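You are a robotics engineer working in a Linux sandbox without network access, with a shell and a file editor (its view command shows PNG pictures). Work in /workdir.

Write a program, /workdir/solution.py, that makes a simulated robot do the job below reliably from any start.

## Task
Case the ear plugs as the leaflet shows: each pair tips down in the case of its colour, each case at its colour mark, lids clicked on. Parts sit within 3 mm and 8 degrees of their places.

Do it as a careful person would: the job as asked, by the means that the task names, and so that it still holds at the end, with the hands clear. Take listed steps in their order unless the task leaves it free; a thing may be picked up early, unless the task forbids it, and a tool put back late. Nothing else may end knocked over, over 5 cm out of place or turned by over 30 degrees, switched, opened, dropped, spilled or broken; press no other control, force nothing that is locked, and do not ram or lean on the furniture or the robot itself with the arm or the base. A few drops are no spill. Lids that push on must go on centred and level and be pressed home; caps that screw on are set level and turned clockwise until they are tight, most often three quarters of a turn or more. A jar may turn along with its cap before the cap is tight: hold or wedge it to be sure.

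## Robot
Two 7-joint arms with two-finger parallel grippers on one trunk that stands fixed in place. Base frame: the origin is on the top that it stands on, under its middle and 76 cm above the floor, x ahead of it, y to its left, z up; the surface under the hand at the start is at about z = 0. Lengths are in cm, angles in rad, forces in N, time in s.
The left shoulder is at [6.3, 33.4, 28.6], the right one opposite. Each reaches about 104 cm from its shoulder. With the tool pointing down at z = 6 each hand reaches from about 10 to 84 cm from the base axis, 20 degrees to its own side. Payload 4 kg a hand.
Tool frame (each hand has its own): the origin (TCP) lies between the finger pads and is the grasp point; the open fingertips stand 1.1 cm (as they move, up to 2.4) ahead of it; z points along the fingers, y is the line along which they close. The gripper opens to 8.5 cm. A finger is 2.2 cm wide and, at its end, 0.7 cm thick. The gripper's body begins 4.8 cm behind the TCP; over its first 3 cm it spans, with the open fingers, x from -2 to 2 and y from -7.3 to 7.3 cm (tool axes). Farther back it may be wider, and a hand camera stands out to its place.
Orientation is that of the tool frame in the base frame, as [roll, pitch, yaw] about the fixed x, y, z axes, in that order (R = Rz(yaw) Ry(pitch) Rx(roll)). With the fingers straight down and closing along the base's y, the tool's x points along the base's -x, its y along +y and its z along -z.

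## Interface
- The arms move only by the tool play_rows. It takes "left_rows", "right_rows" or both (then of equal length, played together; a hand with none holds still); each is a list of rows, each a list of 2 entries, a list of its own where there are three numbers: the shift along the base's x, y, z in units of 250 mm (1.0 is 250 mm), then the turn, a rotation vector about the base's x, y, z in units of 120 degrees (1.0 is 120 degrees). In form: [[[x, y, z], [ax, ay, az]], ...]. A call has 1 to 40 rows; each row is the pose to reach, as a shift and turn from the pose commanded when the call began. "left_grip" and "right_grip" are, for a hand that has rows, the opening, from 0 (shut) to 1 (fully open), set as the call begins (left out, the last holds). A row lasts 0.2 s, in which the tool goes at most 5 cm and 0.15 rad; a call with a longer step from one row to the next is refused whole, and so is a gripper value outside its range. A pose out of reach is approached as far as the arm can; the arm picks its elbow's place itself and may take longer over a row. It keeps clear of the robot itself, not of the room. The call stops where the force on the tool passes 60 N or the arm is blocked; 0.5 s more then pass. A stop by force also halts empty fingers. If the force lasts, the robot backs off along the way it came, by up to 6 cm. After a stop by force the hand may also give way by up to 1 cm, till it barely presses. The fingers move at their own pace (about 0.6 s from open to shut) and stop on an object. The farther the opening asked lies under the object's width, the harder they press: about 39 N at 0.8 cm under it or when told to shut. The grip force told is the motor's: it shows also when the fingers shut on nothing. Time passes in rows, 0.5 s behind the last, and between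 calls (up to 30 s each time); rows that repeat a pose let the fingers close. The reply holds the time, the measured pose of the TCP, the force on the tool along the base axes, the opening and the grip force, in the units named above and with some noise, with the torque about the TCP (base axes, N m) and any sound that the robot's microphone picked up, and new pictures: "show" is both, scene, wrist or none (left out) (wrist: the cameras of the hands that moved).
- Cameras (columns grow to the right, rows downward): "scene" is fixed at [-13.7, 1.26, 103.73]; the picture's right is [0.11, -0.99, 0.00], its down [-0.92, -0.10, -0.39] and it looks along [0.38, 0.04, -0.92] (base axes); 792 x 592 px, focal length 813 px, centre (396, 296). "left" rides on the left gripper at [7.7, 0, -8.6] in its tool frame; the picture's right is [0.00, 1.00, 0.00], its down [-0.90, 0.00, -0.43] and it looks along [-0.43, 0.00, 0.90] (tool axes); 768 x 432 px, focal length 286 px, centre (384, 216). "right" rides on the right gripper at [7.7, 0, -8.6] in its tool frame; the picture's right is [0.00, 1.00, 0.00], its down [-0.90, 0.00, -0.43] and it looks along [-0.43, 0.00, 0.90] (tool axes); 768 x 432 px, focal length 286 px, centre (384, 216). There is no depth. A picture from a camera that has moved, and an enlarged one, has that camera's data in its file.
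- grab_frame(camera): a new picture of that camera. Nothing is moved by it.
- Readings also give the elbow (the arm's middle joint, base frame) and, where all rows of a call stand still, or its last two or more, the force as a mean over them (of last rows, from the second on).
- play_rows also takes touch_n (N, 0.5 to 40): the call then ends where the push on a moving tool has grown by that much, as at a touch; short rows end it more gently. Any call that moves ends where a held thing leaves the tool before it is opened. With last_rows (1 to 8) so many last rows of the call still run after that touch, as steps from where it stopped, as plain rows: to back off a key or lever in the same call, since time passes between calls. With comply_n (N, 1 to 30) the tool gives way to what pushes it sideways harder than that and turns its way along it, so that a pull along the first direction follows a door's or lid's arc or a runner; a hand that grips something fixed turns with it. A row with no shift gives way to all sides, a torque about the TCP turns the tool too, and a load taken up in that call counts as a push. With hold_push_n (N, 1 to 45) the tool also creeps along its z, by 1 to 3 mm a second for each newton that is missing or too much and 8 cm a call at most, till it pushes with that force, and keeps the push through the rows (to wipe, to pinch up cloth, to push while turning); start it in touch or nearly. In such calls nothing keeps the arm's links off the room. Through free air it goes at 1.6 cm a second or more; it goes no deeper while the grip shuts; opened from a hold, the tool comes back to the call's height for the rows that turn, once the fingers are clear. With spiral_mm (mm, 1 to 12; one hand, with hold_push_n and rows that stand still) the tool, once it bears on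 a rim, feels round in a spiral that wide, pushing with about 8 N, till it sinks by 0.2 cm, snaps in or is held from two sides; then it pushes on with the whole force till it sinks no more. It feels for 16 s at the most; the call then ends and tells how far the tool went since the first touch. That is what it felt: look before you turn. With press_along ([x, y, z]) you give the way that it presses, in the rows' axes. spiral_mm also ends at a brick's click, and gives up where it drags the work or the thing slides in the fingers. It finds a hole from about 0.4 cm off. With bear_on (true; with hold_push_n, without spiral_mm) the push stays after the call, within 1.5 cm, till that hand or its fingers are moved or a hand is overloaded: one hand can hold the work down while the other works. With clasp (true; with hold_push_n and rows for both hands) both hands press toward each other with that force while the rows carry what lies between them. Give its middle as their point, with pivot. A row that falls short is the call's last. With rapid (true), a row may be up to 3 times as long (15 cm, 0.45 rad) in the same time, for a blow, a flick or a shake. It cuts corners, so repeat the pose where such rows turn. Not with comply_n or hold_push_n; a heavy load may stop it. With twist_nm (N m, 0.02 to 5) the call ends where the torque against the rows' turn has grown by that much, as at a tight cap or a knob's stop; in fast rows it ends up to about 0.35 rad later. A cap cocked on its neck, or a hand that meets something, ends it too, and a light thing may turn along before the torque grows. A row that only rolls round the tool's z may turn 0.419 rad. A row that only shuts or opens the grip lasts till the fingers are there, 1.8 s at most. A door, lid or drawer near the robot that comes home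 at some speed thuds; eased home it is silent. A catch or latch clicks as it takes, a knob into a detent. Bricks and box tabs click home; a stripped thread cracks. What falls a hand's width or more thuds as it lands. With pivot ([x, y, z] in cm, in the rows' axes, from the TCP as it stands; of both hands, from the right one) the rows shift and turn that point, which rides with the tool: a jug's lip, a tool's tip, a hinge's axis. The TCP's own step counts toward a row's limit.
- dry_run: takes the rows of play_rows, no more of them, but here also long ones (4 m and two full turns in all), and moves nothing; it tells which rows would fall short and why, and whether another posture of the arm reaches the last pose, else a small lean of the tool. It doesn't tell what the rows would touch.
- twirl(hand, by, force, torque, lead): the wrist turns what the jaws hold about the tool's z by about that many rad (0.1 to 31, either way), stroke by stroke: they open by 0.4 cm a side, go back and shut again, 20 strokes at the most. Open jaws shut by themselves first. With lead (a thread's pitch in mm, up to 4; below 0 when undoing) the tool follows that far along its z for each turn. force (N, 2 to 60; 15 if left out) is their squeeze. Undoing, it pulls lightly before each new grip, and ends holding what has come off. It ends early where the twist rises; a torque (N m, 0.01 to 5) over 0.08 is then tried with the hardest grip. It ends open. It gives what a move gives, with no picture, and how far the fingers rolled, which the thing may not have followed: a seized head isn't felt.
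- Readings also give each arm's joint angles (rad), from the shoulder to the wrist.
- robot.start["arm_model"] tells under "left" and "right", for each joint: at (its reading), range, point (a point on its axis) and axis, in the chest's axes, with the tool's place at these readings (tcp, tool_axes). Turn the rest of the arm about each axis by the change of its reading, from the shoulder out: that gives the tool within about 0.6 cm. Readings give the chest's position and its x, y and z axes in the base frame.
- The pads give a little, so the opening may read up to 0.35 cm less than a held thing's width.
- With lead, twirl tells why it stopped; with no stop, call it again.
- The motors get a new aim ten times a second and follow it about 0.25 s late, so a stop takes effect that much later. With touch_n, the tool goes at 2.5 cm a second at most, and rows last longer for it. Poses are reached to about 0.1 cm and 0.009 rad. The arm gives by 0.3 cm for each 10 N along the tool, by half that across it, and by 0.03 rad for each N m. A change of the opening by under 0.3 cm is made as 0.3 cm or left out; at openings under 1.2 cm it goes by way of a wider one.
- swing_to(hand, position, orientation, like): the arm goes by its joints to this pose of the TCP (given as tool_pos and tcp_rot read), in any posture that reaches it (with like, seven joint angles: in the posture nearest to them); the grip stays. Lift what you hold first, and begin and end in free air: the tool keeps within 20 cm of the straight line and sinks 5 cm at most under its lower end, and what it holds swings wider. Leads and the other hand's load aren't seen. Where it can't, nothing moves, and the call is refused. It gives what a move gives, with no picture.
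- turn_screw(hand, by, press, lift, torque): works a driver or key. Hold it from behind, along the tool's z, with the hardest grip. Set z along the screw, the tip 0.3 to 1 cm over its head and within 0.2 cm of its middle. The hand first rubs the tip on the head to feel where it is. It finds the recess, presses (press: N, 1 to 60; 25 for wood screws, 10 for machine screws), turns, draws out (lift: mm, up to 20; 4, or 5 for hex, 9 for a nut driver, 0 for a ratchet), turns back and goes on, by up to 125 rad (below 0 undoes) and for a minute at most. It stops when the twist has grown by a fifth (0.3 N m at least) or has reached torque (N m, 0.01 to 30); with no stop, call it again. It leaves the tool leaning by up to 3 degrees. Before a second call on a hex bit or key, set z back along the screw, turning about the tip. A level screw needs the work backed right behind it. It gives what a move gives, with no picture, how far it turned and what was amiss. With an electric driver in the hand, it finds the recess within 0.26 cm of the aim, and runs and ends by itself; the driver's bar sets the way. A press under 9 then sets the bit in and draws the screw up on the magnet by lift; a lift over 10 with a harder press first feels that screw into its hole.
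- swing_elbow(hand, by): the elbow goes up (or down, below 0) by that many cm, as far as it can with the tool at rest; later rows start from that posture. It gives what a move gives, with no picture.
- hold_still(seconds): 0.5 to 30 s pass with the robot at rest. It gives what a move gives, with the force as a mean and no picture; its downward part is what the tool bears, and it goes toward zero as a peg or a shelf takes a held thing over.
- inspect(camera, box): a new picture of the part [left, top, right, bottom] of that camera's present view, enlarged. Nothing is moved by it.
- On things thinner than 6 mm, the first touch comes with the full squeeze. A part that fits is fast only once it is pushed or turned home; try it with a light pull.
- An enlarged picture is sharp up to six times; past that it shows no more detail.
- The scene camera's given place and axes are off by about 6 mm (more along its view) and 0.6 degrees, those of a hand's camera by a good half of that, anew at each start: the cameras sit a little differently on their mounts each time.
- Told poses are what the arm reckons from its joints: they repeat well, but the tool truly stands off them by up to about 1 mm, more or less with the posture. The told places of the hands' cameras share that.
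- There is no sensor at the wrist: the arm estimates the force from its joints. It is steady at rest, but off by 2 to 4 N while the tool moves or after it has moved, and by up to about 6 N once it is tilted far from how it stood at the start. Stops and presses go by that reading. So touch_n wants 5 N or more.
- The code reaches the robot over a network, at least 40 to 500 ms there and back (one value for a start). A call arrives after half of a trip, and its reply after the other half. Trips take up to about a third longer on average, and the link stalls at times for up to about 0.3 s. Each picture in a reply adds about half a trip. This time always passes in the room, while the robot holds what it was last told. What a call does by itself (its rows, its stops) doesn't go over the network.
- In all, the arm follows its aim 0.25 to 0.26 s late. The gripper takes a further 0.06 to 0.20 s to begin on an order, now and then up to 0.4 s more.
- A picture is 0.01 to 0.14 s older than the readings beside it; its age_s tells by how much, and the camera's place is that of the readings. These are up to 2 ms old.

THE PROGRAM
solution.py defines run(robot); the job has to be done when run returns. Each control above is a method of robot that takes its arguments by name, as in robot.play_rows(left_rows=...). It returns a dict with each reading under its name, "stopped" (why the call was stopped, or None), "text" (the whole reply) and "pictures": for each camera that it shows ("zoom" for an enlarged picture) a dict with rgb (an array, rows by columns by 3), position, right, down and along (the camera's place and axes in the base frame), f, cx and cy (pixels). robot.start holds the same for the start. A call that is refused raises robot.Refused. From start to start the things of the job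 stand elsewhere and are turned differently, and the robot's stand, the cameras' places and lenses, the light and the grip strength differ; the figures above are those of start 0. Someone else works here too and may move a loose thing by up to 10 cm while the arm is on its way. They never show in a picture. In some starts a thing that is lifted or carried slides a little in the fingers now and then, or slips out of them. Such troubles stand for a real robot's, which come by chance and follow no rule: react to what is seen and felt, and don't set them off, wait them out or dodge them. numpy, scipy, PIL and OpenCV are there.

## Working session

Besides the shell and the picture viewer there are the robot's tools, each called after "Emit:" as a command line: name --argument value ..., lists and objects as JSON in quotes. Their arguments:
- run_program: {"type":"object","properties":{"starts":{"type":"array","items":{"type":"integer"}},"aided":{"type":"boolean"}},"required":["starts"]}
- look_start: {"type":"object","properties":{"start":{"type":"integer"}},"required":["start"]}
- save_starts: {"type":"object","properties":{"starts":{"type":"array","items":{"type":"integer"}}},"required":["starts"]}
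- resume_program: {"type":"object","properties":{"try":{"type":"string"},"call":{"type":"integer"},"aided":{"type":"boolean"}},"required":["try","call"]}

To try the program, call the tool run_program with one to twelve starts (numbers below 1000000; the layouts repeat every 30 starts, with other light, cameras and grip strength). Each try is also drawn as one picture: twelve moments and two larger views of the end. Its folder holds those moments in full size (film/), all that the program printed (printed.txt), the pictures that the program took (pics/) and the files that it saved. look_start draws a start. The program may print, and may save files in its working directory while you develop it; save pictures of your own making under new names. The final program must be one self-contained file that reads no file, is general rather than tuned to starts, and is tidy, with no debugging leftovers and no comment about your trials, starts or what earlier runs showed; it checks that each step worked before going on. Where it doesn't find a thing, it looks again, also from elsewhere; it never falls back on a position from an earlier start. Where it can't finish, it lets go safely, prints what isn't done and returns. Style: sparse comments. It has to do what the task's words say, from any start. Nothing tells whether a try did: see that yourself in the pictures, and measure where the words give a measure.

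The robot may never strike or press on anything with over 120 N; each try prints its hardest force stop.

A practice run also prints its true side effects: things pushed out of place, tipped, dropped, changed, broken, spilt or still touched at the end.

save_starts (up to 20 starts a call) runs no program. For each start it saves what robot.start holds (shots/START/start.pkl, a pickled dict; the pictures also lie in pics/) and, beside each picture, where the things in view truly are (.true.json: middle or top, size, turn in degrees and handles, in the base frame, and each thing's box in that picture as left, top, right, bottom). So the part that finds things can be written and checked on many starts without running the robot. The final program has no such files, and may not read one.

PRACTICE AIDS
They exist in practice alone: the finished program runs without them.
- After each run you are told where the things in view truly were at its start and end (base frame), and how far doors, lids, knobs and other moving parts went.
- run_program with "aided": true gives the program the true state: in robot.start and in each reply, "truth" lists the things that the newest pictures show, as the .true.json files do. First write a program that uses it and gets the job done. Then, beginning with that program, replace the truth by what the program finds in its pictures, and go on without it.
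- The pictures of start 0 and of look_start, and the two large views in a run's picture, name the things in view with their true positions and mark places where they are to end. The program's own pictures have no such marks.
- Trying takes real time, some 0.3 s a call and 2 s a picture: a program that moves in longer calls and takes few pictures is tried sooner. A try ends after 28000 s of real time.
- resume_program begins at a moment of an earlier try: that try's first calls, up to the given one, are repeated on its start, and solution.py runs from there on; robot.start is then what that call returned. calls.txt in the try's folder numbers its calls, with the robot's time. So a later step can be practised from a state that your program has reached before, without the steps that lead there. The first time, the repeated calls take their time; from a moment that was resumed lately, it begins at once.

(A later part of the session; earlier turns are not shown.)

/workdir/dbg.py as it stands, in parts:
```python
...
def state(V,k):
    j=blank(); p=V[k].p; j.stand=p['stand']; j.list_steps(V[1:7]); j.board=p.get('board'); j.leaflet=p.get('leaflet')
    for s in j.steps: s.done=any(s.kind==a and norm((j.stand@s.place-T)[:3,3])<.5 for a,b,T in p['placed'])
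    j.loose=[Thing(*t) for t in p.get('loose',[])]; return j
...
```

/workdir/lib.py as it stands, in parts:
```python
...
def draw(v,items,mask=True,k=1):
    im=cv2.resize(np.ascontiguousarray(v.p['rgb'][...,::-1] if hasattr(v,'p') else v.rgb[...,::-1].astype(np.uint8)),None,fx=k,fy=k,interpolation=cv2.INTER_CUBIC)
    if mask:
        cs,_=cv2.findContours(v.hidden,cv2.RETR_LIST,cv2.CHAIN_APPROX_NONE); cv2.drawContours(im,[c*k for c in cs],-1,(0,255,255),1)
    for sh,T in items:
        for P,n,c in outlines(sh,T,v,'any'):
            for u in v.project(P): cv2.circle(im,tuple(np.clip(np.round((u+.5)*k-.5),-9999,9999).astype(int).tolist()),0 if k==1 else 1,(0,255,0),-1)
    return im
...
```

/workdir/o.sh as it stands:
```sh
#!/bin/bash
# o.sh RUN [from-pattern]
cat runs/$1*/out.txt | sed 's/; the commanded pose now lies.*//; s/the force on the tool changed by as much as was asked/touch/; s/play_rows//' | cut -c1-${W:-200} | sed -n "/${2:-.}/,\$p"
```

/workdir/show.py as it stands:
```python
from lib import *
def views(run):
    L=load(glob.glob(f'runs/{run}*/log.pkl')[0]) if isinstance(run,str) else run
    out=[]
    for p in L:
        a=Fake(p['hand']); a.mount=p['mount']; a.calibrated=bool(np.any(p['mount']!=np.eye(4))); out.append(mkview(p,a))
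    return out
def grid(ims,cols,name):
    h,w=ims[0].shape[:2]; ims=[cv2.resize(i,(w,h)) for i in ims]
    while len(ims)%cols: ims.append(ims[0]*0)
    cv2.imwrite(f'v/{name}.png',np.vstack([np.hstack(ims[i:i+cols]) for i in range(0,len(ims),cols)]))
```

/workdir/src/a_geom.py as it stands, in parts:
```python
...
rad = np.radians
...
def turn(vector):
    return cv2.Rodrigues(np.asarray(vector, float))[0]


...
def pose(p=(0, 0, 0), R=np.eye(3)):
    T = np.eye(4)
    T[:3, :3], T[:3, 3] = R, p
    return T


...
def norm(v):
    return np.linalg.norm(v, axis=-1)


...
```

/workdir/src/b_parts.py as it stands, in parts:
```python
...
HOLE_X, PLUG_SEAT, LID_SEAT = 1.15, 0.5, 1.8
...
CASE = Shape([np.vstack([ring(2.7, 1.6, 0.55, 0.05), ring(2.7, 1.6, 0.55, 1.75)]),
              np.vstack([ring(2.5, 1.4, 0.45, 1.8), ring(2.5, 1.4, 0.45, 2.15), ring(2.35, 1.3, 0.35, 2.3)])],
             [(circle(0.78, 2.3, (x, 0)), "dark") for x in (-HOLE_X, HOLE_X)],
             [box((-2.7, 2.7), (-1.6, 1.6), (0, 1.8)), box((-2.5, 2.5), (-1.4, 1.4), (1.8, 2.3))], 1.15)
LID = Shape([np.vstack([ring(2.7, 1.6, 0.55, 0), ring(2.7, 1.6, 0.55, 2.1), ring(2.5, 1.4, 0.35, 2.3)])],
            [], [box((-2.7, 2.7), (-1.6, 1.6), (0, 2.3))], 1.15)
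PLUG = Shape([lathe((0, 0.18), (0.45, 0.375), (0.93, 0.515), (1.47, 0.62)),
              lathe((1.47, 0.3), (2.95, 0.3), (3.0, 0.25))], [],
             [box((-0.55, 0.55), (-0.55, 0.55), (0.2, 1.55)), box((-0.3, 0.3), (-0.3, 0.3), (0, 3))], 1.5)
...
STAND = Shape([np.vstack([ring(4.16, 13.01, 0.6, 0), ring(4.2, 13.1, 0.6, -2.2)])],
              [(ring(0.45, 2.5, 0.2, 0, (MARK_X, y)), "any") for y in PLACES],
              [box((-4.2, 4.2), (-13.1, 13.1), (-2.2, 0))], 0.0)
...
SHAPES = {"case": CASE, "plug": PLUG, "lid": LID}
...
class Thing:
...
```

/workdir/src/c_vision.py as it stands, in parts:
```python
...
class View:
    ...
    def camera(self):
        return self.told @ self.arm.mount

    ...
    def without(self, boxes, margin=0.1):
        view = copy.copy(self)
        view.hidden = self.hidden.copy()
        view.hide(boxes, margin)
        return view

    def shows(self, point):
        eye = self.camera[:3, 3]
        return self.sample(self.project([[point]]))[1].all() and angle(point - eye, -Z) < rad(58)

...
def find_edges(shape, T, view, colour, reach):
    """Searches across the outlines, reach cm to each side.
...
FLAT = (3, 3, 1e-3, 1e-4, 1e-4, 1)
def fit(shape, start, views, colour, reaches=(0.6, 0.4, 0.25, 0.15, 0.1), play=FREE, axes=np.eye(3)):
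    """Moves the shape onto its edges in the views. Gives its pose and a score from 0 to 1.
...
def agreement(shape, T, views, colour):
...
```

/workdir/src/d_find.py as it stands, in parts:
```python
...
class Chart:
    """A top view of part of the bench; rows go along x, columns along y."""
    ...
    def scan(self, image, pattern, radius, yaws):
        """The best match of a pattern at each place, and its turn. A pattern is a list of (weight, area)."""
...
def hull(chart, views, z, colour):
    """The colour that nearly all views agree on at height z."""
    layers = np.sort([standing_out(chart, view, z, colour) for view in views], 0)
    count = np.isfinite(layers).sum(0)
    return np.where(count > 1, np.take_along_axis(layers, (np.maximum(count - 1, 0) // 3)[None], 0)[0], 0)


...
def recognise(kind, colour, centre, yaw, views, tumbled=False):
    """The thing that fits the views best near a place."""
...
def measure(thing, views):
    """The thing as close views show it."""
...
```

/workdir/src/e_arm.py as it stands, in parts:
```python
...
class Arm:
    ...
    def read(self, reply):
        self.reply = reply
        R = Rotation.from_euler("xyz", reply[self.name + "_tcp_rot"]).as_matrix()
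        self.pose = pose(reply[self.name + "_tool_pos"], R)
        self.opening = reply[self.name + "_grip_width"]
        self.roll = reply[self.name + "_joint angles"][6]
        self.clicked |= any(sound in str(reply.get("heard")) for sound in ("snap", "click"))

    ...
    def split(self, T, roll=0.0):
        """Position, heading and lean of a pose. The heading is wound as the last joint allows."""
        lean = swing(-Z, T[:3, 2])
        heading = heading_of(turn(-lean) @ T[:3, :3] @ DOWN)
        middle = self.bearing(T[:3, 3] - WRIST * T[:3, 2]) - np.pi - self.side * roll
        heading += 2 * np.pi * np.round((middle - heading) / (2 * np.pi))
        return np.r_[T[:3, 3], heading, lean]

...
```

```bash
cd /workdir && python3 sm.py 022_start15; python3 sm.py 022_start17; python3 sm.py 022_start27
```

```text
## 022_start15 [611 834s] cpu 74
 73 teal case: seen teal case [26.07 14.46 2.07] tilt 0 sc 0.46 | err [-8.93 -2.34 -0.03] ttilt 0 dyaw 8.5
 73 teal case: FAIL the teal case isn't where it was w 4.67
 232 red plug: plan left direct cost 4.4 open 2.0 at [ 31.3 -25. 1.5] head -352>-270 lean 30>50
 276 teal plug: sits True [0.04 0.05] teal plug [25.46 -0.71 4.4 ] tilt 0 sc 0.79 | err [-0.04 0.09 0. ] ttilt 0 dyaw 0.0
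 284 teal plug: FAIL the teal plug isn't where it was w 2.07
 411 white plug: .  [[0.6, 2.5, -2.4]] ['stopped in row 8 (left hand): the held thing left the tool
 411 white plug: FAIL the left arm didn't get there: stopped in row 8 (left hand): the held thing left the tool
 501 teal lid: .  [[0.8, 0.3, 5.3]] ['the left tool went since the first touch: [-0.05, 0.45, 0.01]']
 503 teal lid: home True 0.28 off [-0.02 0.26]
 506 teal lid: sits True [-0.01 -0.11] clear lid [25.46 -1.86 5.35] tilt 0 sc 0.78 | err [-0.04 -0.26 0.05] ttilt 0 dyaw -0.0
 522 purple lid: held clear lid [17.7 -8.05 8.48] tilt 0 sc 0.88 | err [-0. 0.05 -0.02] ttilt 0 dyaw -0.0 moved [-0.05 0. -0.34] w 3.19
 527 purple lid: home True -0.14 off [0.03 0.4 ]
 530 purple lid: sits True [-0. -0.02] clear lid [25.45 -8.06 5.35] tilt 0 sc 0.76 | err [-0.05 -0.36 0.05] ttilt 0 dyaw -0.0
 600 white lid: .  [[-1.0, 3.2, 7.0]] ['the left tool went since the first touch: [-0.57, -0.71, 0.02]']
 604 white lid: home True -0.19 off [-0.27 0.09]
 607 white lid: sits True [-0. 0.06] clear lid [ 25.45 -14.26 5.35] tilt 0 sc 0.66 | err [ 0.35 -0.06 0.05] ttilt 0 dyaw 1.0
## 022_start17 [530 746s] cpu 74
 193 red plug: held red plug [17.77 15.58 7.91] tilt 0 sc 0.75 | err [-0.03 -0.02 -0.39] ttilt 0 dyaw 0.0 moved [ 0.01 0. -0.33] w 0.53
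 300 purple plug: plan left ASIDE cost 2.4 open 2.7 at [ 14.2 -30.1 0.6] head -161>-180 lean 20>20
 326 purple plug: plan right direct cost 6.8 open 2.0 at [24.5 25.9 1.6] head -184>-225 lean 31>50
 370 white plug: sits True [ 0.03 -0.02] white plug [25.54 -3.09 4.4 ] tilt 0 sc 0.78 | err [ 0.04 0.11 -0. ] ttilt 0 dyaw 0.0
 378 white plug: FAIL the white plug isn't where it was w 2.06
## 022_start27 [1060 1184s] cpu 62
 63 red case: lower short 0.66 off [-0.02 -0.01] stand [24.24 -4.91]
 95 teal case: lower short 0.66 off [-0.01 -0.04] stand [24.24 -4.91]
 255 teal plug: held teal plug [17.73 -0.63 7.96] tilt 0 sc 0.55 | err [ 0.03 0.07 -0.34] ttilt 0 dyaw 0.0 moved [-0.03 -0. -0.28] w 0.53
 264 teal plug: plan left direct cost 5.1 open 2.0 at [ 14.1 -20.8 0.4] head -183>-270 lean 56>30
 397 white plug: held white plug [ 17.82 -13.02 7.98] tilt 0 sc 0.43 | err [ 0.02 -0.02 -0.32] ttilt 0 dyaw 0.0 moved [-0.01 -0. -0.3 ] w 0.53
 412 white plug: seen white plug [ 15.1 -28.37 1.85] tilt 0 sc 0.94 | err [0.4 0.03 0.35] ttilt 0 dyaw 0.0
 420 white plug: held white plug [ 17.79 -15.38 8.13] tilt 0 sc 0.66 | err [-0.01 -0.28 0.23] ttilt 1 dyaw 0.0 moved [-0.01 -0. -0.07] w 0.53
 424 white plug: home True 0.20 off [-0.04 -0.23]
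 557 white lid: seen clear lid [23.35 43.3 -0.42] tilt 30 sc 0.55 | err [-2.05 38.9 -5.72] ttilt 0 dyaw 12.8
 557 white lid: FAIL the clear lid isn't where it seemed to be w 4.73
 612 white lid: FAIL the clear lid isn't where it was w 4.73
 717 white lid: FAIL there is no free way w 3.19
 878 white lid: plan left ASIDE cost 0.5 open 6.9 at [28.4 16. 2.1] head -177>-180 lean 10>10
 898 white lid: plan left ASIDE cost 0.5 open 4.7 at [28.4 16. 2.1] head -270>-270 lean 10>10
 918 white lid: plan left ASIDE cost 0.5 open 4.7 at [28.4 16. 2.1] head -270>-270 lean 10>10
 938 white lid: plan left ASIDE cost 0.5 open 4.7 at [28.4 16. 2.1] head -270>-270 lean 10>10
 958 white lid: plan left ASIDE cost 0.5 open 4.7 at [28.4 16. 2.1] head -270>-270 lean 10>10
 978 white lid: plan left ASIDE cost 0.5 open 4.7 at [28.4 16. 2.1] head -270>-270 lean 10>10
 998 white lid: plan left ASIDE cost 0.5 open 4.7 at [28.4 16. 2.1] head -270>-270 lean 10>10
 1018 white lid: plan left ASIDE cost 0.5 open 4.7 at [28.4 16. 2.1] head -270>-270 lean 10>10
 1038 white lid: plan left ASIDE cost 0.5 open 4.7 at [28.4 16. 2.1] head -270>-270 lean 10>10
```

```bash
cd /workdir
cat > t7.py <<'E'
from dbg import *
for run in sys.argv[1:]:
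  V=views(run); print('##',run)
  for k,v in enumerate(V):
    p=v.p
    if p['name']!='check_stand': continue
    kind,col,place=p['step']; st=p['stand']; seat=st@place
    pl=[Thing(*t) for t in p['placed']]; load=list(p['tool']@p['held'][2]@np.array(SHAPES[kind].boxes))
    w=v.without([B for t in pl for B in t.boxes]+load,0.2)
    T,sc=fit(STAND,st,[w],'any',(0.35,0.2,0.12,0.1),(1,1,1e-3,1e-4,1e-4,0.01)); n=len(find_edges(STAND,T,w,'any',.1)[0])
    s=f"{p['call']} {kind} {col} n{n} sc{sc:.2f} d{(T@place-seat)[:2,3].round(2)}"
    ts=[t for t in p['truth'] if t['name']=='sample stand']
    if kind!='case':
        c=min([t for t in pl if t.kind=='case'],key=lambda t:norm(t.centre-seat[:3,3]))
        w=v.without([B for t in pl if t is not c and (t.kind!='case' or norm(t.centre-v.camera[:3,3])<norm(c.centre-v.camera[:3,3])) for B in t.boxes]+load,0.1)
        T,sc=fit(CASE,c.pose,[w],c.colour,(0.4,0.25,0.15,0.1,.07),(1,1,1e-3,1e-4,1e-4,0.01)); n=len(find_edges(CASE,T,w,'any',.1)[0])
        s+=f" | case n{n} sc{sc:.2f} d{(T-c.pose)[:2,3].round(2)}"
        t,e,_,_=cmp(c,p['truth']); s+=f" true {(-e[:2]).round(2) if t and norm(e)<2 else None}"
    elif ts: s+=f" true {(np.array(ts[0]['centre'][:2])-st[:2,3]).round(2)}"
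    if kind!='plug' or k%3==0: print(s)
E
python3 t7.py 022_start12 022_start15 022_start17 | sed 's/  */ /g'
```

```text
## 022_start12
59 case red n237 sc0.79 d[-0. -0.24] true [ 0.08 -0.04]
82 case teal n431 sc0.90 d[-0.03 0.01] true [ 0.08 -0.04]
105 case purple n369 sc0.95 d[0.01 0.04] true [ 0.08 -0.04]
128 case white n334 sc0.95 d[-0.05 -0.01] true [ 0.08 -0.04]
195 plug red n248 sc0.76 d[ 0.15 -0.05] | case n184 sc0.73 d[ 0.19 -0.14] true [0.04 0.08]
264 plug teal n130 sc0.37 d[0.05 0.06] | case n87 sc0.62 d[-0.08 -0.18] true [0. 0.08]
412 lid clear n311 sc0.95 d[0.02 0.02] | case n116 sc0.56 d[0.13 0.07] true [0.04 0.08]
437 lid clear n308 sc0.95 d[-0.01 0.03] | case n118 sc0.67 d[0.14 0.13] true [0. 0.18]
461 lid clear n369 sc0.90 d[ 0.01 -0.02] | case n119 sc0.61 d[0.15 0.11] true [0.07 0.08]
## 022_start15
59 case red n265 sc0.86 d[-0.02 -0.05]
110 case teal n439 sc0.89 d[-0.03 0.05]
133 case purple n370 sc0.94 d[-0.06 -0. ]
157 case white n279 sc0.88 d[ 0.03 -0.02]
270 plug teal n470 sc0.87 d[-0.04 -0.02] | case n153 sc0.66 d[ 0.01 -0.1 ] true [ 0.04 -0.04]
344 plug purple n409 sc0.87 d[-0.01 0.05] | case n185 sc0.62 d[-0.04 0.02] true [ 0.05 -0.04]
472 lid clear n300 sc0.94 d[-0.02 -0.04] | case n114 sc0.47 d[ 0.09 -0.05] true [ 0.04 -0.04]
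497 lid clear n281 sc0.93 d[-0.04 -0.02] | case n119 sc0.57 d[0.1 0.02] true [ 0.04 -0.04]
523 lid clear n331 sc0.65 d[-0.06 0.17] | case n102 sc0.55 d[0.05 0.42] true [0.05 0.26]
596 lid clear n216 sc0.61 d[-0.06 0.18] | case n93 sc0.55 d[0.1 0.52] true [-0.05 0.36]
## 022_start17
59 case red n263 sc0.85 d[ 0.03 -0.06] true [-0.03 -0.06]
82 case teal n435 sc0.89 d[-0.04 0.06] true [-0.03 -0.06]
105 case purple n268 sc0.78 d[-0.04 -0.07]
128 case white n286 sc0.89 d[-0.08 0.01] true [-0.03 -0.06]
194 plug red n234 sc0.86 d[ 0. -0.01] | case n173 sc0.59 d[-0.08 0.07] true [ 0.04 -0.09]
269 plug teal n449 sc0.93 d[0.01 0.01] | case n129 sc0.54 d[-0.03 0.03] true [ 0.02 -0.09]
364 plug white n182 sc0.52 d[-0.06 -0.01] | case n145 sc0.64 d[-0.12 0.08] true [-0.04 -0.06]
443 lid clear n158 sc0.46 d[0.03 0.02] | case n100 sc0.49 d[0.15 0.21] true [ 0.04 -0.09]
468 lid clear n228 sc0.86 d[0.01 0.03] | case n101 sc0.53 d[0.17 0.13] true [ 0.02 -0.09]
493 lid clear n349 sc0.90 d[-0.01 -0.08] | case n114 sc0.59 d[0.1 0.04] true [-0. -0.09]
518 lid clear n211 sc0.84 d[-0.01 0.03] | case n119 sc0.52 d[0.15 0.1 ] true [-0.02 -0.09]
```

```bash
cd /workdir && W=250 ./o.sh 022_start12 'white lid' | head -22; W=200 ./o.sh 022_start27 'white lid' | grep -v 'dry_run' | head -34;  W=300 ./o.sh 022_start27 'white lid' | grep 'dry_run' | cut -c30- | sort | uniq -c | sort -rn | head -5
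```

```text
[469 530s] == white lid
[494 561s] stock cl0.71 cl0.46 leaflet [17.2 13.8]
[496 561s]   plan right direct cost 1.3 open 4.7 at [37.8  0.6  2.2] head -82>-90 lean 7>10
[502 567s]   seen clear lid [37.76  0.34  1.95] tilt 11 sc 0.89 | err [-0.04  0.04 -0.15] ttilt 0 dyaw 0.7
[506 572s]   FAIL the clear lid wasn't caught w 4.72
[531 604s] stock cl0.46 leaflet [17.2 14.1]
[556 637s] stock cl0.46 cl0.46 leaflet [17.2 13.8]
[556 637s]   FAIL the clear lid can't be got at w 8.52
[576 653s] stock cl0.92 cl0.46 leaflet [17.2 13.8]
[578 653s]   plan right direct cost 1.4 open 4.7 at [37.8  0.4  2.1] head -265>-270 lean 0>0
[585 663s]   seen clear lid [37.73  0.28  2.13] tilt 0 sc 0.96 | err [-0.07 -0.02  0.03] ttilt 0 dyaw 0.6
[589 669s]   FAIL the clear lid wasn't caught w 4.72
[589 669s] ABORT
[589 669s] cpu 48
[502 692s] == white lid
[527 728s] stock cl0.50 cl0.48 leaflet [17.2 17.3]
[551 764s] stock cl0.56 cl0.48 leaflet [17.2 17.3]
[553 764s]   plan left direct cost 1.7 open 4.7 at [23.6 42.8  1.7] head -282>-270 lean 15>20
[557 773s]   seen clear lid [23.35 43.3  -0.42] tilt 30 sc 0.55 | err [-2.05 38.9  -5.72] ttilt 0 dyaw 12.8
[557 773s]   FAIL the clear lid isn't where it seemed to be w 4.73
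[580 811s] stock cl0.56 leaflet [17.2 17.3]
[604 848s] stock cl0.70 leaflet [17.2 17.3]
[606 848s]   plan left direct cost 1.8 open 4.7 at [35.4 -9.4  2. ] head -268>-270 lean 6>0
[612 856s]   seen clear lid [35.38 -9.17  2.05] tilt 0 sc 0.83 | err [ 0.08  0.23 -0.05] ttilt 0 dyaw 0.5
[612 856s]   FAIL the clear lid isn't where it was w 4.73
[632 874s] stock cl0.86 leaflet [17.2 17.3]
[634 874s]   plan left direct cost 2.1 open 4.7 at [35.4 -9.3  1.8] head -87>-270 lean 7>10
[641 886s]   seen clear lid [35.3  -9.31  2.05] tilt 0 sc 0.92 | err [ 0.    0.09 -0.05] ttilt 0 dyaw -0.2
[717 894s]   FAIL there is no free way w 3.19
[870 954s]   held clear lid [28.42 16.17  5.59] tilt 0 sc 0.95 | err [ 0.02  0.17 -0.01] ttilt 0 dyaw 0.5 moved [-0.02 -0.    0.03] w 3.19
[873 960s]   lower short -0.05 off [0.04 0.07] stand [24.28 -4.9 ]
[878 964s]   plan left ASIDE cost 0.5 open 6.9 at [28.4 16.   2.1] head -177>-180 lean 10>10
[884 972s]   seen clear lid [28.46 16.09  2.05] tilt 0 sc 0.94 | err [-0.04  0.09 -0.05] ttilt 0 dyaw 0.7
[891 982s]   held clear lid [28.43 16.06  5.64] tilt 0 sc 0.92 | err [ 0.03  0.06 -0.06] ttilt 2 dyaw 0.2 moved [-0.   -0.03  0.1 ] w 5.39
[894 987s]   lower short 0.02 off [-0.01  0.04] stand [24.28 -4.9 ]
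[898 990s]   plan left ASIDE cost 0.5 open 4.7 at [28.4 16.   2.1] head -270>-270 lean 10>10
[904 998s]   seen clear lid [28.37 16.12  2.08] tilt 0 sc 0.95 | err [-0.03  0.02 -0.02] ttilt 0 dyaw 0.3
[911 1007s]   held clear lid [28.36 16.09  5.56] tilt 0 sc 0.96 | err [-0.04 -0.01 -0.04] ttilt 0 dyaw 0.4 moved [-0.08 -0.    0.03] w 3.19
[914 1013s]   lower short -0.05 off [-0.04  0.05] stand [24.28 -4.9 ]
[918 1016s]   plan left ASIDE cost 0.5 open 4.7 at [28.4 16.   2.1] head -270>-270 lean 10>10
[924 1021s]   seen clear lid [28.4  16.15  2.05] tilt 0 sc 0.95 | err [-0.    0.05 -0.05] ttilt 0 dyaw 0.5
[931 1030s]   held clear lid [28.36 16.05  5.65] tilt 0 sc 0.97 | err [-0.04  0.05 -0.05] ttilt 0 dyaw 0.2 moved [-0.05 -0.    0.06] w 3.19
[934 1036s]   lower short -0.08 off [-0.01  0.08] stand [24.28 -4.9 ]
[938 1038s]   plan left ASIDE cost 0.5 open 4.7 at [28.4 16.   2.1] head -270>-270 lean 10>10
[944 1043s]   seen clear lid [28.44 16.08  2.08] tilt 0 sc 0.96 | err [-0.06  0.08 -0.02] ttilt 0 dyaw 0.2
[951 1052s]   held clear lid [28.37 16.1   5.59] tilt 0 sc 0.97 | err [-0.03 -0.   -0.01] ttilt 0 dyaw 0.2 moved [-0.07 -0.   -0.  ] w 3.19
[954 1057s]   lower short -0.06 off [-0.05  0.02] stand [24.28 -4.9 ]
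[958 1060s]   plan left ASIDE cost 0.5 open 4.7 at [28.4 16.   2.1] head -270>-270 lean 10>10
     16 e] ['left hand would fall short: row 6 (row 6: joint 4 at its end (1 is at the shoulder); short by 1.9 cm and 0.0 rad; no clear posture reaches the last pose from here; it does with the tool turned by [-0.017, 0.262, -0.052] rad about ']
     16 e] ['left hand would fall short: row 5 (row 5: joint 4 at its end (1 is at the shoulder); short by 1.9 cm and 0.0 rad; no clear posture reaches the last pose from here; it does with the tool turned by [-0.017, 0.262, -0.052] rad about ']
      8 e] ['left hand would fall short: row 7 (row 7: joint 4 at its end (1 is at the shoulder); short by 1.9 cm and 0.0 rad; no clear posture reaches the last pose from here; it does with the tool turned by [-0.017, 0.262, -0.052] rad about ']
      8 e] ['left hand would fall short: row 6 (row 6: joint 4 at its end (1 is at the shoulder); short by 6.5 cm and 0.0 rad; no clear posture reaches the last pose from here; it does with the tool turned by [-0.017, 0.262, -0.052] rad about ']
      8 e] ['left hand would fall short: row 6 (row 6: joint 4 at its end (1 is at the shoulder); short by 6.4 cm and 0.0 rad; no clear posture reaches the last pose from here; it does with the tool turned by [-0.017, 0.262, -0.052] rad about ']
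```

```bash
cd /workdir && sed -n 501,507p runs/022_start12/calls.txt; W=420 ./o.sh 022_start27 '\[641' | sed -n 2,5p;  W=200 ./o.sh 022_start27 '\[873' | head -5; cat > t6.py <<'E'
from dbg import *
V=views('022_start12'); ks=[k for k,v in enumerate(V) if v.p['name']=='line_up' and 495<v.p['call']]
ims=[draw(V[k],[(LID,V[k].p['thing'][2])]) for k in ks[1::2]]
for k in ks: print(V[k].tool[:3,3],V[k].opening)
V=views('022_start27'); ks=[k for k,v in enumerate(V) if v.p['name']=='line_up' and 605<v.p['call']<613]
ims+=[draw(V[k],[(LID,V[k].p['thing'][2])]) for k in ks]
grid(ims,2,'a')
E
python3 t6.py
```

```text
501 566.6 s play_rows
502 566.7 s inspect
503 567.9 s play_rows
504 570.3 s play_rows
505 571.0 s play_rows
506 572.4 s play_rows
507 573.6 s play_rows
[646 894s]     . dry_run [None] ["left hand would fall short: row 5 (row 5: the arm would meet the robot's body; short by 2.0 cm and 2.409 rad; another posture of the arm reaches the last pose)"]
[647 894s]     . dry_run [None] ["left hand would fall short: row 5 (row 5: the arm would meet the robot's body; short by 0.7 cm and 2.042 rad; another posture of the arm reaches the last pose)"]
[648 894s]     . dry_run [None] ["left hand would fall short: row 6, 7 (row 6: the arm would meet the robot's body; short by 0.6 cm and 2.251 rad; another posture of the arm reaches the last pose)"]
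[649 894s]     . dry_run [None] ["left hand would fall short: row 6, 7 (row 6: the arm would meet the robot's body; short by 0.6 cm and 2.251 rad; another posture of the arm reaches the last pose)"]
[873 960s]   lower short -0.05 off [0.04 0.07] stand [24.28 -4.9 ]
[878 964s]   plan left ASIDE cost 0.5 open 6.9 at [28.4 16.   2.1] head -177>-180 lean 10>10
[884 972s]   seen clear lid [28.46 16.09  2.05] tilt 0 sc 0.94 | err [-0.04  0.09 -0.05] ttilt 0 dyaw 0.7
[891 982s]   held clear lid [28.43 16.06  5.64] tilt 0 sc 0.92 | err [ 0.03  0.06 -0.06] ttilt 2 dyaw 0.2 moved [-0.   -0.03  0.1 ] w 5.39
[894 987s]   lower short 0.02 off [-0.01  0.04] stand [24.28 -4.9 ]Traceback (most recent call last):
  File "/workdir/t6.py", line 4, in <module>
    for k in ks: print(V[k].tool[:3,3],V[k].opening)
                                       ^^^^^^^^^^^^
AttributeError: 'View' object has no attribute 'opening'
```

View /workdir/v/a.png

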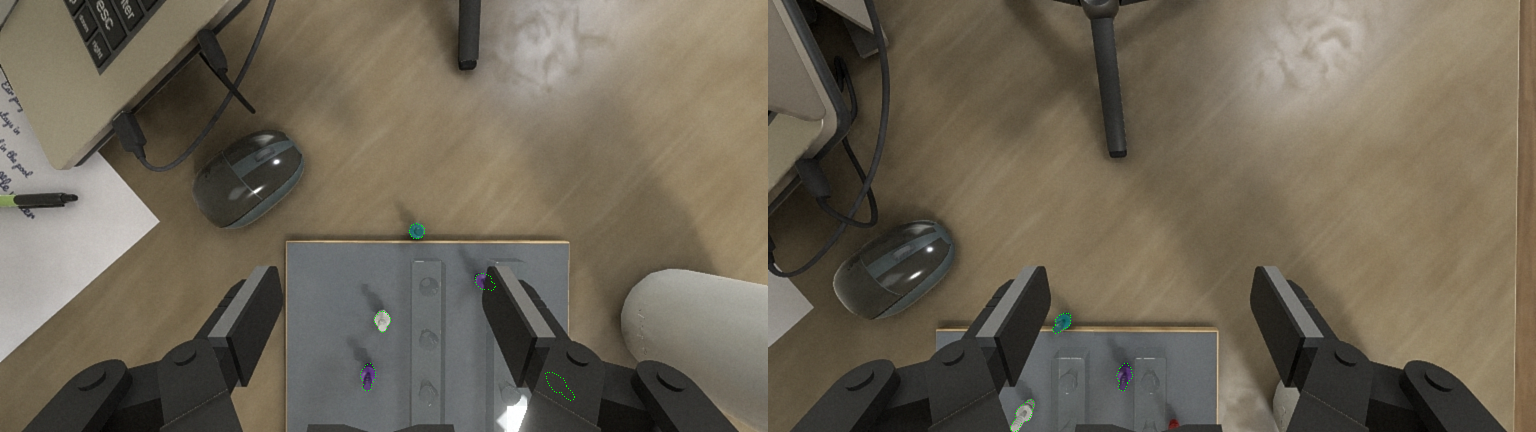

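```bash
cd /workdir && sed -i "s/V\[k\].opening/V[k].p['opening']/" t6.py && python3 t6.py; W=250 ./o.sh 022_start12 '\[578' | head -5
```

```text
[36.62  4.19 10.76] 4.72
[37.15  0.76  7.21] 4.72
[37.07  4.2  10.43] 4.72
[37.31  0.66  6.97] 4.72
[578 653s]   plan right direct cost 1.4 open 4.7 at [37.8  0.4  2.1] head -265>-270 lean 0>0
[585 663s]   seen clear lid [37.73  0.28  2.13] tilt 0 sc 0.96 | err [-0.07 -0.02  0.03] ttilt 0 dyaw 0.6
[589 669s]   FAIL the clear lid wasn't caught w 4.72
[589 669s] ABORT
[589 669s] cpu 48
```

View /workdir/v/a.png

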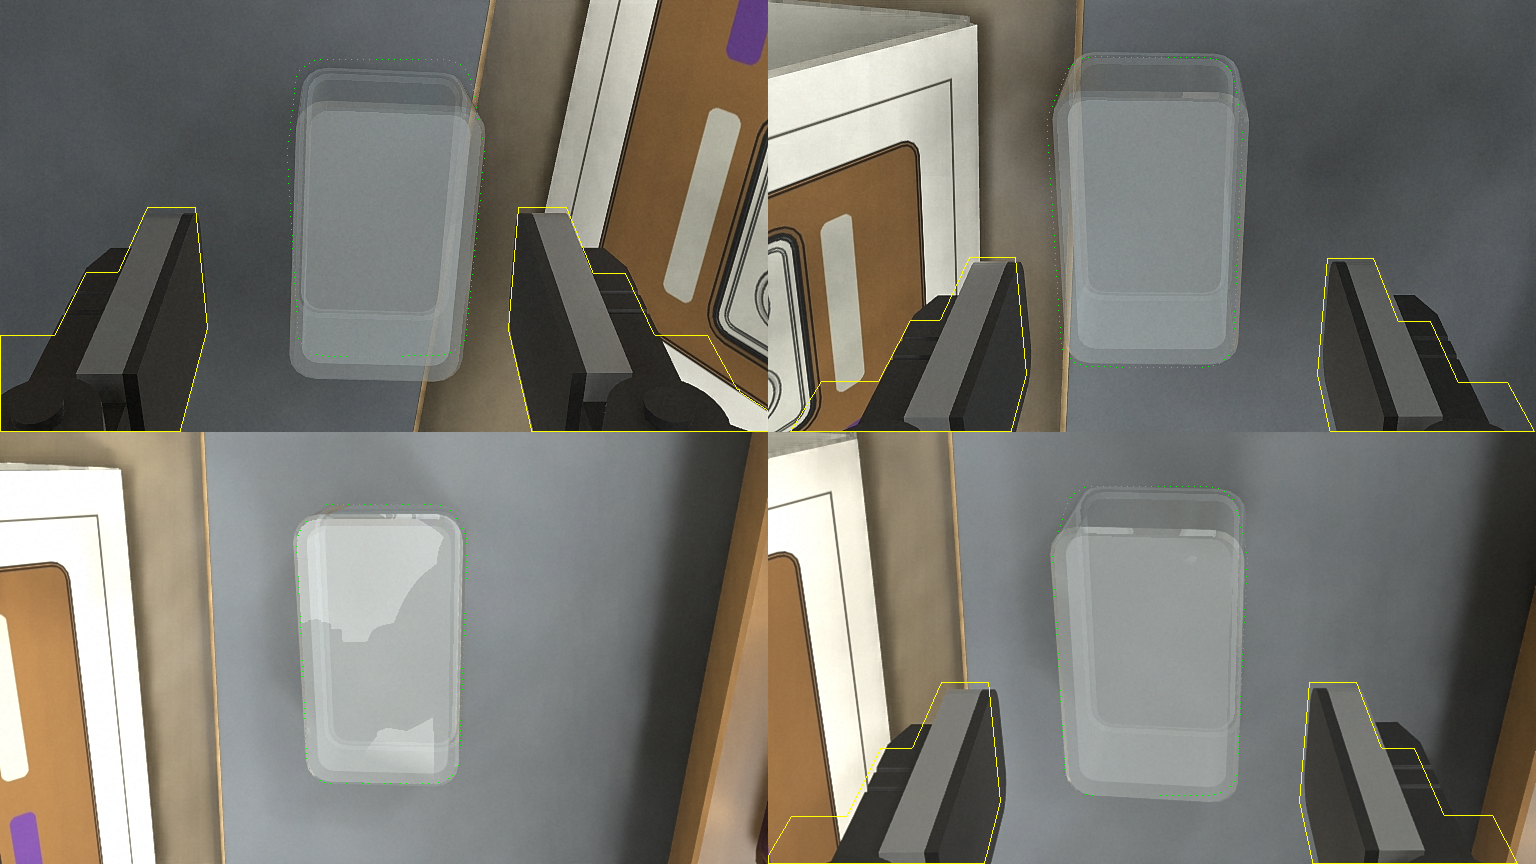

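```bash
cd /workdir && cat > t6.py <<'E'
from dbg import *
ims=[]
for run,c0,at in (('022_start27',502,(35.3,-9.4)),('022_start12',506,(37.8,.3))):
  V=views(run); ks=[k for k,v in enumerate(V) if v.p['name']=='survey' and c0<v.p['call']]
  for a in (0,6):
    vs=[V[k] for k in ks[a:a+6]]; j=state(V,ks[a]); side=1 if vs[0].p['hand']=='left' else -1
    chart=Chart((7,j.stand[0,3]+27),np.sort(j.stand[1,3]+side*np.array([12,-52])))
    lv=hull(chart,vs,2.2,'clear'); l2=np.clip(np.minimum(lv,4.2-lv),0,1); sc,yw=chart.scan(l2,box_pattern,5,rad(np.arange(0,180,12)))
    near=norm(chart.xy-at)<1.5; c=np.r_[at,2.05]; ss=[v for v in vs if v.shows(c)]
    T=pose((*at,.9),turn(Z*rad(93)))
    print(run,vs[0].p['hand'],sc[near].max().round(2),(sc>sc[near].max()).sum(),len(ss),[round(float(agreement(LID,fit(LID,T,[v],'clear',(.3,.15,.1),FLAT)[0],[v],'clear')),2) for v in ss],recognise('lid','clear',c,1.57,ss).score)
    im=np.uint8(np.clip(lv*100+80,0,255)); ims.append(cv2.resize(np.dstack([im]*3),(768,432)))
    if a==0: ims+=[draw(v,[(LID,T)]) for v in vs[:1]]
grid(ims,3,'a'); im=cv2.imread('v/a.png'); cv2.imwrite('v/a.png',cv2.resize(im,None,fx=.7,fy=.7,interpolation=cv2.INTER_AREA))
for run,c0 in (('022_start15',284),('022_start17',378)):
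  V=views(run); vs=[v for v in V if v.p['name']=='line_up' and v.p['call']<=c0][-2:]; th=Thing(*vs[0].p['thing']); s=measure(th,vs)
  print(run,s.score,cmp(s,vs[1].p['truth'])[1],[(agreement(PLUG,s.pose,[v],th.colour),find_edges(PLUG,s.pose,v,th.colour,.12)[4]) for v in vs])
E
python3 t6.py
```

```text
022_start27 right 0.0 72546 1 [0.78] 0.9222107983438312
022_start27 left 0.02 49490 2 [0.66, 0.56] 0.6309658441413214
022_start12 left 0.33 948 1 [0.96] 0.9849149703154828
022_start12 right 0.0 72440 1 [0.98] 0.9823128306663323
022_start15 0.8820769547942952 [-2.00829653e-02  9.52463436e-02 -9.85878046e-14] [(np.float64(0.9202450389305434), 0.9722222222222222), (np.float64(0.47067420726543074), 0.9767441860465116)]
022_start17 0.825998328884926 [-4.13800203e-02  3.88034767e-02 -8.57092175e-14] [(np.float64(0.7947140557960081), 0.9743589743589743), (np.float64(0.4935281563856283), 0.98)]
```

View /workdir/v/a.png

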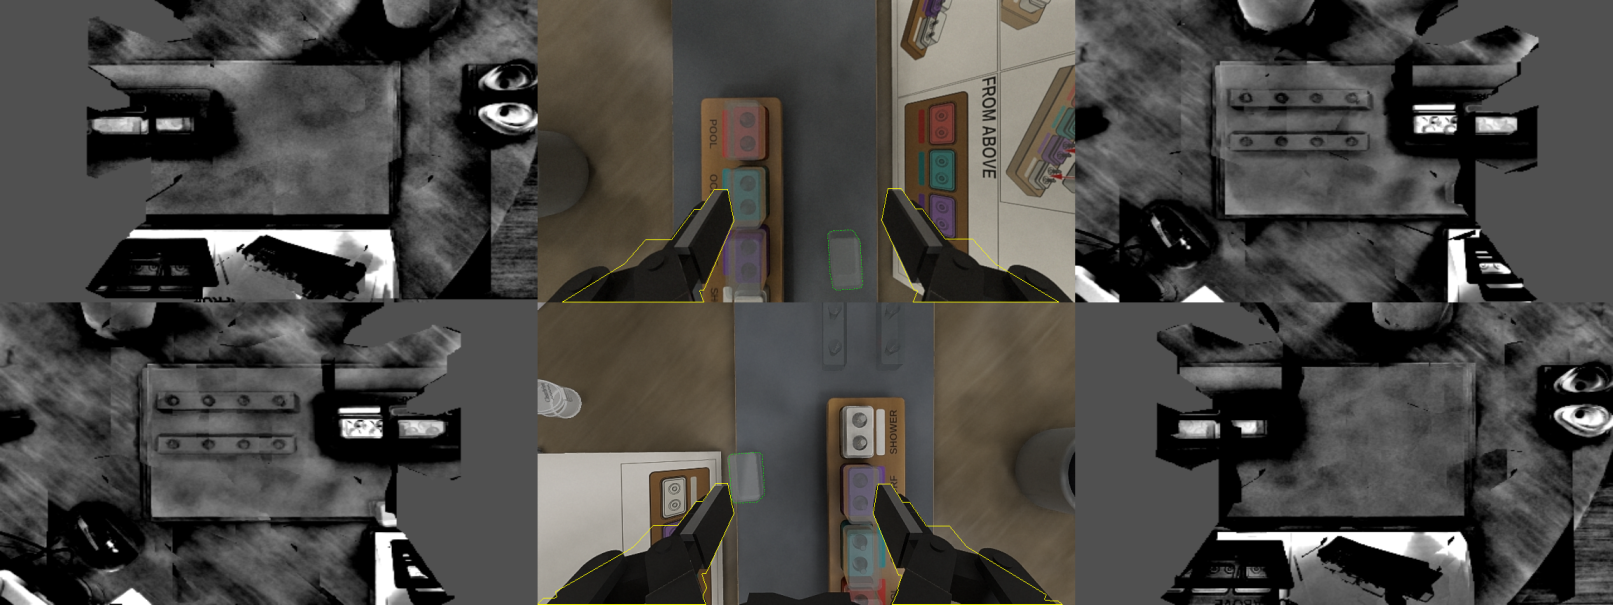

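```bash
cd /workdir && cat > solution.py <<'E'
import numpy as np
def run(robot):
    def say(n,r): print(n,r.get('right_tool_pos'),[l[:200] for l in r['text'].split('\n') if l and not l.startswith(('left_','right_','chest','time','truth','head ')) and 'joints allow' not in l])
    R=lambda *ps:[[[p[0]/25,p[1]/25,p[2]/25],[0,0,0]] for p in ps]
    r=robot.play_rows(right_rows=R(*[(0,0,-.2*k) for k in range(1,9)]),touch_n=20); say('press',r)
    r=robot.play_rows(right_rows=[[[0,0,0],[0,0,0]]]*2,right_grip=0.5); say('open',r)
    r=robot.play_rows(right_rows=R((0,0,2),(0,0,5),(0,0,9),(0,0,13))); say('up',r); print(r['right_joint angles'])
    for a in ((60,120,170,190,230),(60,120,170,-170,-130)):
        say(a,robot.dry_run(right_rows=[[[0,0,0],[0,0,x/120]] for x in a]))
E
```

```text
(no output)
```

Emit:
resume_program --try "019_start27" --call 63

```text
start 27: the program ran to its end; ended at 93 s after 5 calls; force stops 0; side effects: none; picture: runs/023_start27/film.png
truly, at the start (base frame, cm): sample case middle [14.2, 26.3, 1.8], turned 148.0 degrees; sample ear plug middle [21.3, -32.4, 2.6], turned -90.0 degrees; sample ear plug middle [24.1, -26.5, 2.4], turned -159.0 degrees; sample case middle [24.3, 12.6, 2.1], turned 84.0 degrees; sample ear plug middle [14.0, -20.8, 0.6], turned -94.0 degrees; sample ear plug middle [27.9, -40.8, 1.5], turned -86.0 degrees; sample case middle [27.6, 20.4, 2.1], turned -167.0 degrees; sample ear plug middle [14.6, -38.3, 1.5], turned -127.0 degrees; sample ear plug middle [27.7, -28.2, 2.6], turned -90.0 degrees; sample case middle [15.7, 15.1, 2.1], turned -30.0 degrees; sample ear plug middle [32.7, -33.9, 2.4], turned 93.0 degrees; sample case lid middle [35.3, 8.2, 2.1], turned -86.0 degrees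; sample case lid middle [35.3, -0.6, 2.1], turned -96.0 degrees; sample case lid middle [35.3, -9.4, 2.1], turned -87.0 degrees; sample case lid middle [35.3, -18.2, 2.1], turned -92.0 degrees; sampler leaflet middle [51.0, 8.5, 13.3], turned -90.0 degrees
truly, at the end (base frame, cm): sample case middle [25.5, 4.3, 3.5], turned 90.0 degrees; sample ear plug middle [21.3, -32.4, 2.6], turned -90.0 degrees; sample case middle [24.3, 12.6, 2.1], turned 84.0 degrees; sample ear plug middle [14.0, -20.8, 0.6], turned -94.0 degrees; sample ear plug middle [27.9, -40.8, 1.5], turned -86.0 degrees; sample case middle [27.6, 20.4, 2.1], turned -167.0 degrees; sample ear plug middle [14.6, -38.3, 1.5], turned -127.0 degrees; sample case middle [15.7, 15.1, 2.1], turned -30.0 degrees; sample ear plug middle [32.7, -33.9, 2.4], turned 93.0 degrees; sample case lid middle [35.3, 8.2, 2.1], turned -86.0 degrees; sample case lid middle [35.3, -0.6, 2.1], turned -96.0 degrees; sample case lid middle [35.3, -9.4, 2.1], turned -87.0 degrees; sample stand middle [24.3, -5.0, 2.0], turned -90.0 degrees; grey parts board middle [27.5, -5.0, 1.4], turned -90.0 degrees; sampler leaflet middle [51.0, 8.5, 13.3], turned -90.0 degrees; demonstration ear block middle [21.5, 43.4, 2.1], turned -90.0 degrees
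press [25.42, 3.6, 6.29] ["stopped in row 7 (right hand): the force on the tool changed by as much as was asked; the commanded pose now lies on the row's line, as far along as the tool got"]
open [25.41, 3.61, 6.29] []
up [25.39, 3.55, 19.31] []
[1.306, 0.225, 0.452, 2.108, -0.562, 0.627, -2.018]
(60, 120, 170, 190, 230) None ['every row is in reach']
(60, 120, 170, -170, -130) None ["right hand would fall short: row 4, 5 (row 4: the arm would meet the robot's body; short by 0.0 cm and 1.78 rad; another posture of the arm reaches the last pose)"]
```

```bash
cd /workdir && cat > t6.py <<'E'
from dbg import *
R={'lid':[],'nolid':[],'case':[]}
for run in ('022_start12','022_start15','022_start17','022_start27','019_start23'):
  for v in views(run):
    p=v.p
    if p['name']!='sits': continue
    kind,col,place=p['step']; cs=[Thing(*t) for t in p['placed'] if t[0]=='case']
    if kind=='case': continue
    seat=p['stand']@place; c=min(cs,key=lambda t:norm(t.centre-seat[:3,3])); T=c.pose@pose(Z*LID_SEAT)
    R['lid' if kind=='lid' else 'nolid'].append(fit(LID,T,[v],'any',(0.25,0.15,0.1,0.07),(0.3,0.3,1e-3,1e-4,1e-4,0.05))[1])
for k in R: print(k,np.sort(R[k]).round(2))
E
python3 t6.py
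```

```text
lid [0.66 0.76 0.78 0.9  0.93 0.94 0.95 0.97 0.97 0.97 0.97 0.98 0.98 0.98
 0.98 0.99 0.99 0.99]
nolid [0.41 0.42 0.44 0.44 0.47 0.5  0.52 0.53 0.55 0.56 0.56 0.6  0.6  0.62
 0.62 0.62 0.64 0.66 0.67 0.67 0.67 0.68 0.7  0.7  0.73 0.73 0.75 0.76
 0.77 0.78 0.8  0.8  0.81 0.83 0.83 0.84 0.84 0.86 0.88 0.93]
case []
```

```bash
cd /workdir && cat > solution.py <<'E'
import numpy as np
def run(robot):
    out=open('out.txt','w')
    aim=np.array(robot.start['right_tool_pos']); seat=np.array([25.42,3.5,5.77])
    def go(p,step=.5,**k):
        nonlocal aim
        n=int(np.ceil(np.linalg.norm(p-aim)/step))+1; a=aim
        r=robot.play_rows(right_rows=[[list((p-aim)*min(1,i/n)/25),[0,0,0]] for i in range(1,n+2)],**k)
        aim=np.r_[p[:2],r['right_tool_pos'][2]] if r['stopped'] else p
        return r
    def truth():
        T=robot.grab_frame(camera='right')['truth']
        t=min([t for t in T if t['name']=='sample case'],key=lambda t:np.linalg.norm(np.array(t['centre'])-[25.5,4.3,3.5]))
        return t['centre'],t['tilt'],t['yaw']
    go(aim,right_grip=.5); go(seat); go(seat,right_grip=0)
    for off in ((.12,0),(.2,0),(-.2,0),(0,.2),(0,-.2),(.17,.17),(-.17,-.17),(.27,0),(0,.27),(0,-.27),(.24,.24),(.35,0),(0,.35)):
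        o=np.r_[off,0]
        go(seat+[0,0,1.3]); go(seat+o+[0,0,1.3]); r=go(seat+o-[0,0,.15],.2,touch_n=8); d=(r['right_tool_pos']-seat).round(2); held=truth()
        go(aim,right_grip=.5); go(aim); t=truth(); print(off,d,held,t,file=out,flush=True)
        if t[0][2]>3.55:
            go(seat+[0,0,.6]); go(aim,right_grip=0); go(aim,right_grip=.5); print('   regrip',truth(),file=out,flush=True)
        go(seat); go(seat,right_grip=0)
    go(seat,right_grip=.5); go(seat+[0,0,5])
E
```

```text
(no output)
```

Emit:
resume_program --try "019_start27" --call 63 --aided true

```text
start 27: the program ran to its end; ended at 282 s after 150 calls; force stops 0; side effects: none; picture: runs/024_start27/film.png
truly, at the start (base frame, cm): sample case middle [14.2, 26.3, 1.8], turned 148.0 degrees; sample ear plug middle [21.3, -32.4, 2.6], turned -90.0 degrees; sample ear plug middle [24.1, -26.5, 2.4], turned -159.0 degrees; sample case middle [24.3, 12.6, 2.1], turned 84.0 degrees; sample ear plug middle [14.0, -20.8, 0.6], turned -94.0 degrees; sample ear plug middle [27.9, -40.8, 1.5], turned -86.0 degrees; sample case middle [27.6, 20.4, 2.1], turned -167.0 degrees; sample ear plug middle [14.6, -38.3, 1.5], turned -127.0 degrees; sample ear plug middle [27.7, -28.2, 2.6], turned -90.0 degrees; sample case middle [15.7, 15.1, 2.1], turned -30.0 degrees; sample ear plug middle [32.7, -33.9, 2.4], turned 93.0 degrees; sample case lid middle [35.3, 8.2, 2.1], turned -86.0 degrees; sample case lid middle [35.3, -0.6, 2.1], turned -96.0 degrees; sample case lid middle [35.3, -9.4, 2.1], turned -87.0 degrees; sample case lid middle [35.3, -18.2, 2.1], turned -92.0 degrees; sampler leaflet middle [51.0, 8.5, 13.3], turned -90.0 degrees
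truly, at the end (base frame, cm): sample case middle [25.6, 4.7, 3.9], turned 90.0 degrees; sample ear plug middle [21.3, -32.4, 2.6], turned -90.0 degrees; sample case middle [24.3, 12.6, 2.1], turned 84.0 degrees; sample ear plug middle [14.0, -20.8, 0.6], turned -96.0 degrees; sample ear plug middle [27.9, -40.8, 1.5], turned -86.0 degrees; sample case middle [27.6, 20.4, 2.1], turned -167.0 degrees; sample ear plug middle [14.6, -38.3, 1.5], turned -127.0 degrees; sample case middle [15.7, 15.1, 2.1], turned -30.0 degrees; sample ear plug middle [32.7, -33.9, 2.4], turned 93.0 degrees; sample case lid middle [35.3, 8.2, 2.1], turned -86.0 degrees; sample case lid middle [35.3, -0.6, 2.1], turned -96.0 degrees; sample case lid middle [35.3, -9.4, 2.1], turned -87.0 degrees; sample case lid middle [35.3, -18.2, 2.1], turned -92.0 degrees; sample stand middle [24.3, -5.0, 2.0], turned -90.0 degrees; grey parts board middle [27.5, -5.0, 1.4], turned -90.0 degrees; sampler leaflet middle [51.0, 8.5, 13.3], turned -90.0 degrees
```

```bash
cd /workdir && cat runs/024*/out.txt
```

```text
(0.12, 0) [0.09 0.01 0.03] ([25.5, 4.3, 3.5], 0, 90.0) ([25.5, 4.3, 3.5], 0, 90.0)
(0.2, 0) [0.11 0.07 0.64] ([25.5, 4.3, 4.1], 0, 90.0) ([25.5, 4.3, 3.5], 0, 90.0)
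(-0.2, 0) [-0.24  0.04  0.9 ] ([25.2, 4.3, 4.3], 0, 90.0) ([25.3, 4.3, 3.8], 16, 90.0)
   regrip ([25.4, 4.3, 3.8], 15, 90.0)
(0, 0.2) [-0.01  0.17  0.22] ([25.4, 4.5, 4.2], 10, 92.0) ([25.4, 4.4, 3.8], 9, 91.0)
   regrip ([25.4, 4.4, 3.8], 9, 91.0)
(0, -0.2) [-0.05 -0.21  0.01] ([25.4, 4.2, 3.8], 8, 90.0) ([25.4, 4.3, 3.5], 0, 90.0)
(0.17, 0.17) [0.1  0.13 0.67] ([25.5, 4.4, 4.2], 0, 90.0) ([25.4, 4.4, 3.5], 0, 90.0)
(-0.17, -0.17) [-0.07 -0.16  0.05] ([25.4, 4.3, 3.5], 0, 90.0) ([25.4, 4.3, 3.5], 0, 90.0)
(0.27, 0) [0.42 0.02 0.82] ([25.8, 4.3, 4.3], 0, 90.0) ([25.8, 4.3, 3.9], 17, 90.0)
   regrip ([25.6, 4.3, 3.8], 15, 90.0)
(0, 0.27) [0.1  0.23 0.29] ([25.6, 4.6, 4.2], 12, 88.0) ([25.4, 4.5, 3.9], 9, 91.0)
   regrip ([25.5, 4.5, 3.9], 9, 90.0)
(0, -0.27) [ 0.12 -0.33  0.01] ([25.6, 4.3, 3.9], 9, 90.0) ([25.5, 4.3, 3.5], 0, 90.0)
(0.24, 0.24) [0.36 0.22 0.81] ([25.8, 4.6, 4.3], 0, 90.0) ([25.8, 4.6, 4.3], 0, 90.0)
   regrip ([25.5, 4.5, 3.9], 9, 89.0)
(0.35, 0) [ 0.46 -0.08  0.75] ([25.9, 4.4, 4.6], 8, 90.0) ([25.8, 4.3, 3.9], 17, 91.0)
   regrip ([25.7, 4.3, 3.8], 16, 89.0)
(0, 0.35) [0.16 0.32 0.34] ([25.6, 4.7, 4.2], 13, 88.0) ([25.5, 4.6, 3.9], 9, 90.0)
   regrip ([25.6, 4.7, 3.9], 9, 90.0)
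```

```bash
cd /workdir
python3 - <<'E'
s=open('solution.py').read()
s=s.replace("    for off in ((.12,0),(.2,0),(-.2,0),(0,.2),(0,-.2),(.17,.17),(-.17,-.17),(.27,0),(0,.27),(0,-.27),(.24,.24),(.35,0),(0,.35)):","    import pickle; L=[]\n    for off in ((0,0),(-.3,0),(0,0),(.35,0),(0,0),(0,.3),(0,-.1),(0,-.45),(0,0),(.3,.3),(0,0)):")
s=s[:s.index("        if t[0][2]>3.55")]+'''        r=go(seat+o+[0,0,4],1.5); q=robot.inspect(camera='right',box=[234,100,534,269]); p=dict(q['pictures']['zoom']); p.update(pos=r['right_tool_pos'],rot=r['right_tcp_rot'],opening=r['right_grip_width'],truth=q['truth'],t=truth()); L.append(p)
        go(seat,1); go(seat,right_grip=0)
    pickle.dump(L,open('lodged.pkl','wb'))
'''
open('solution.py','w').write(s)
E
```

```text
(no output)
```

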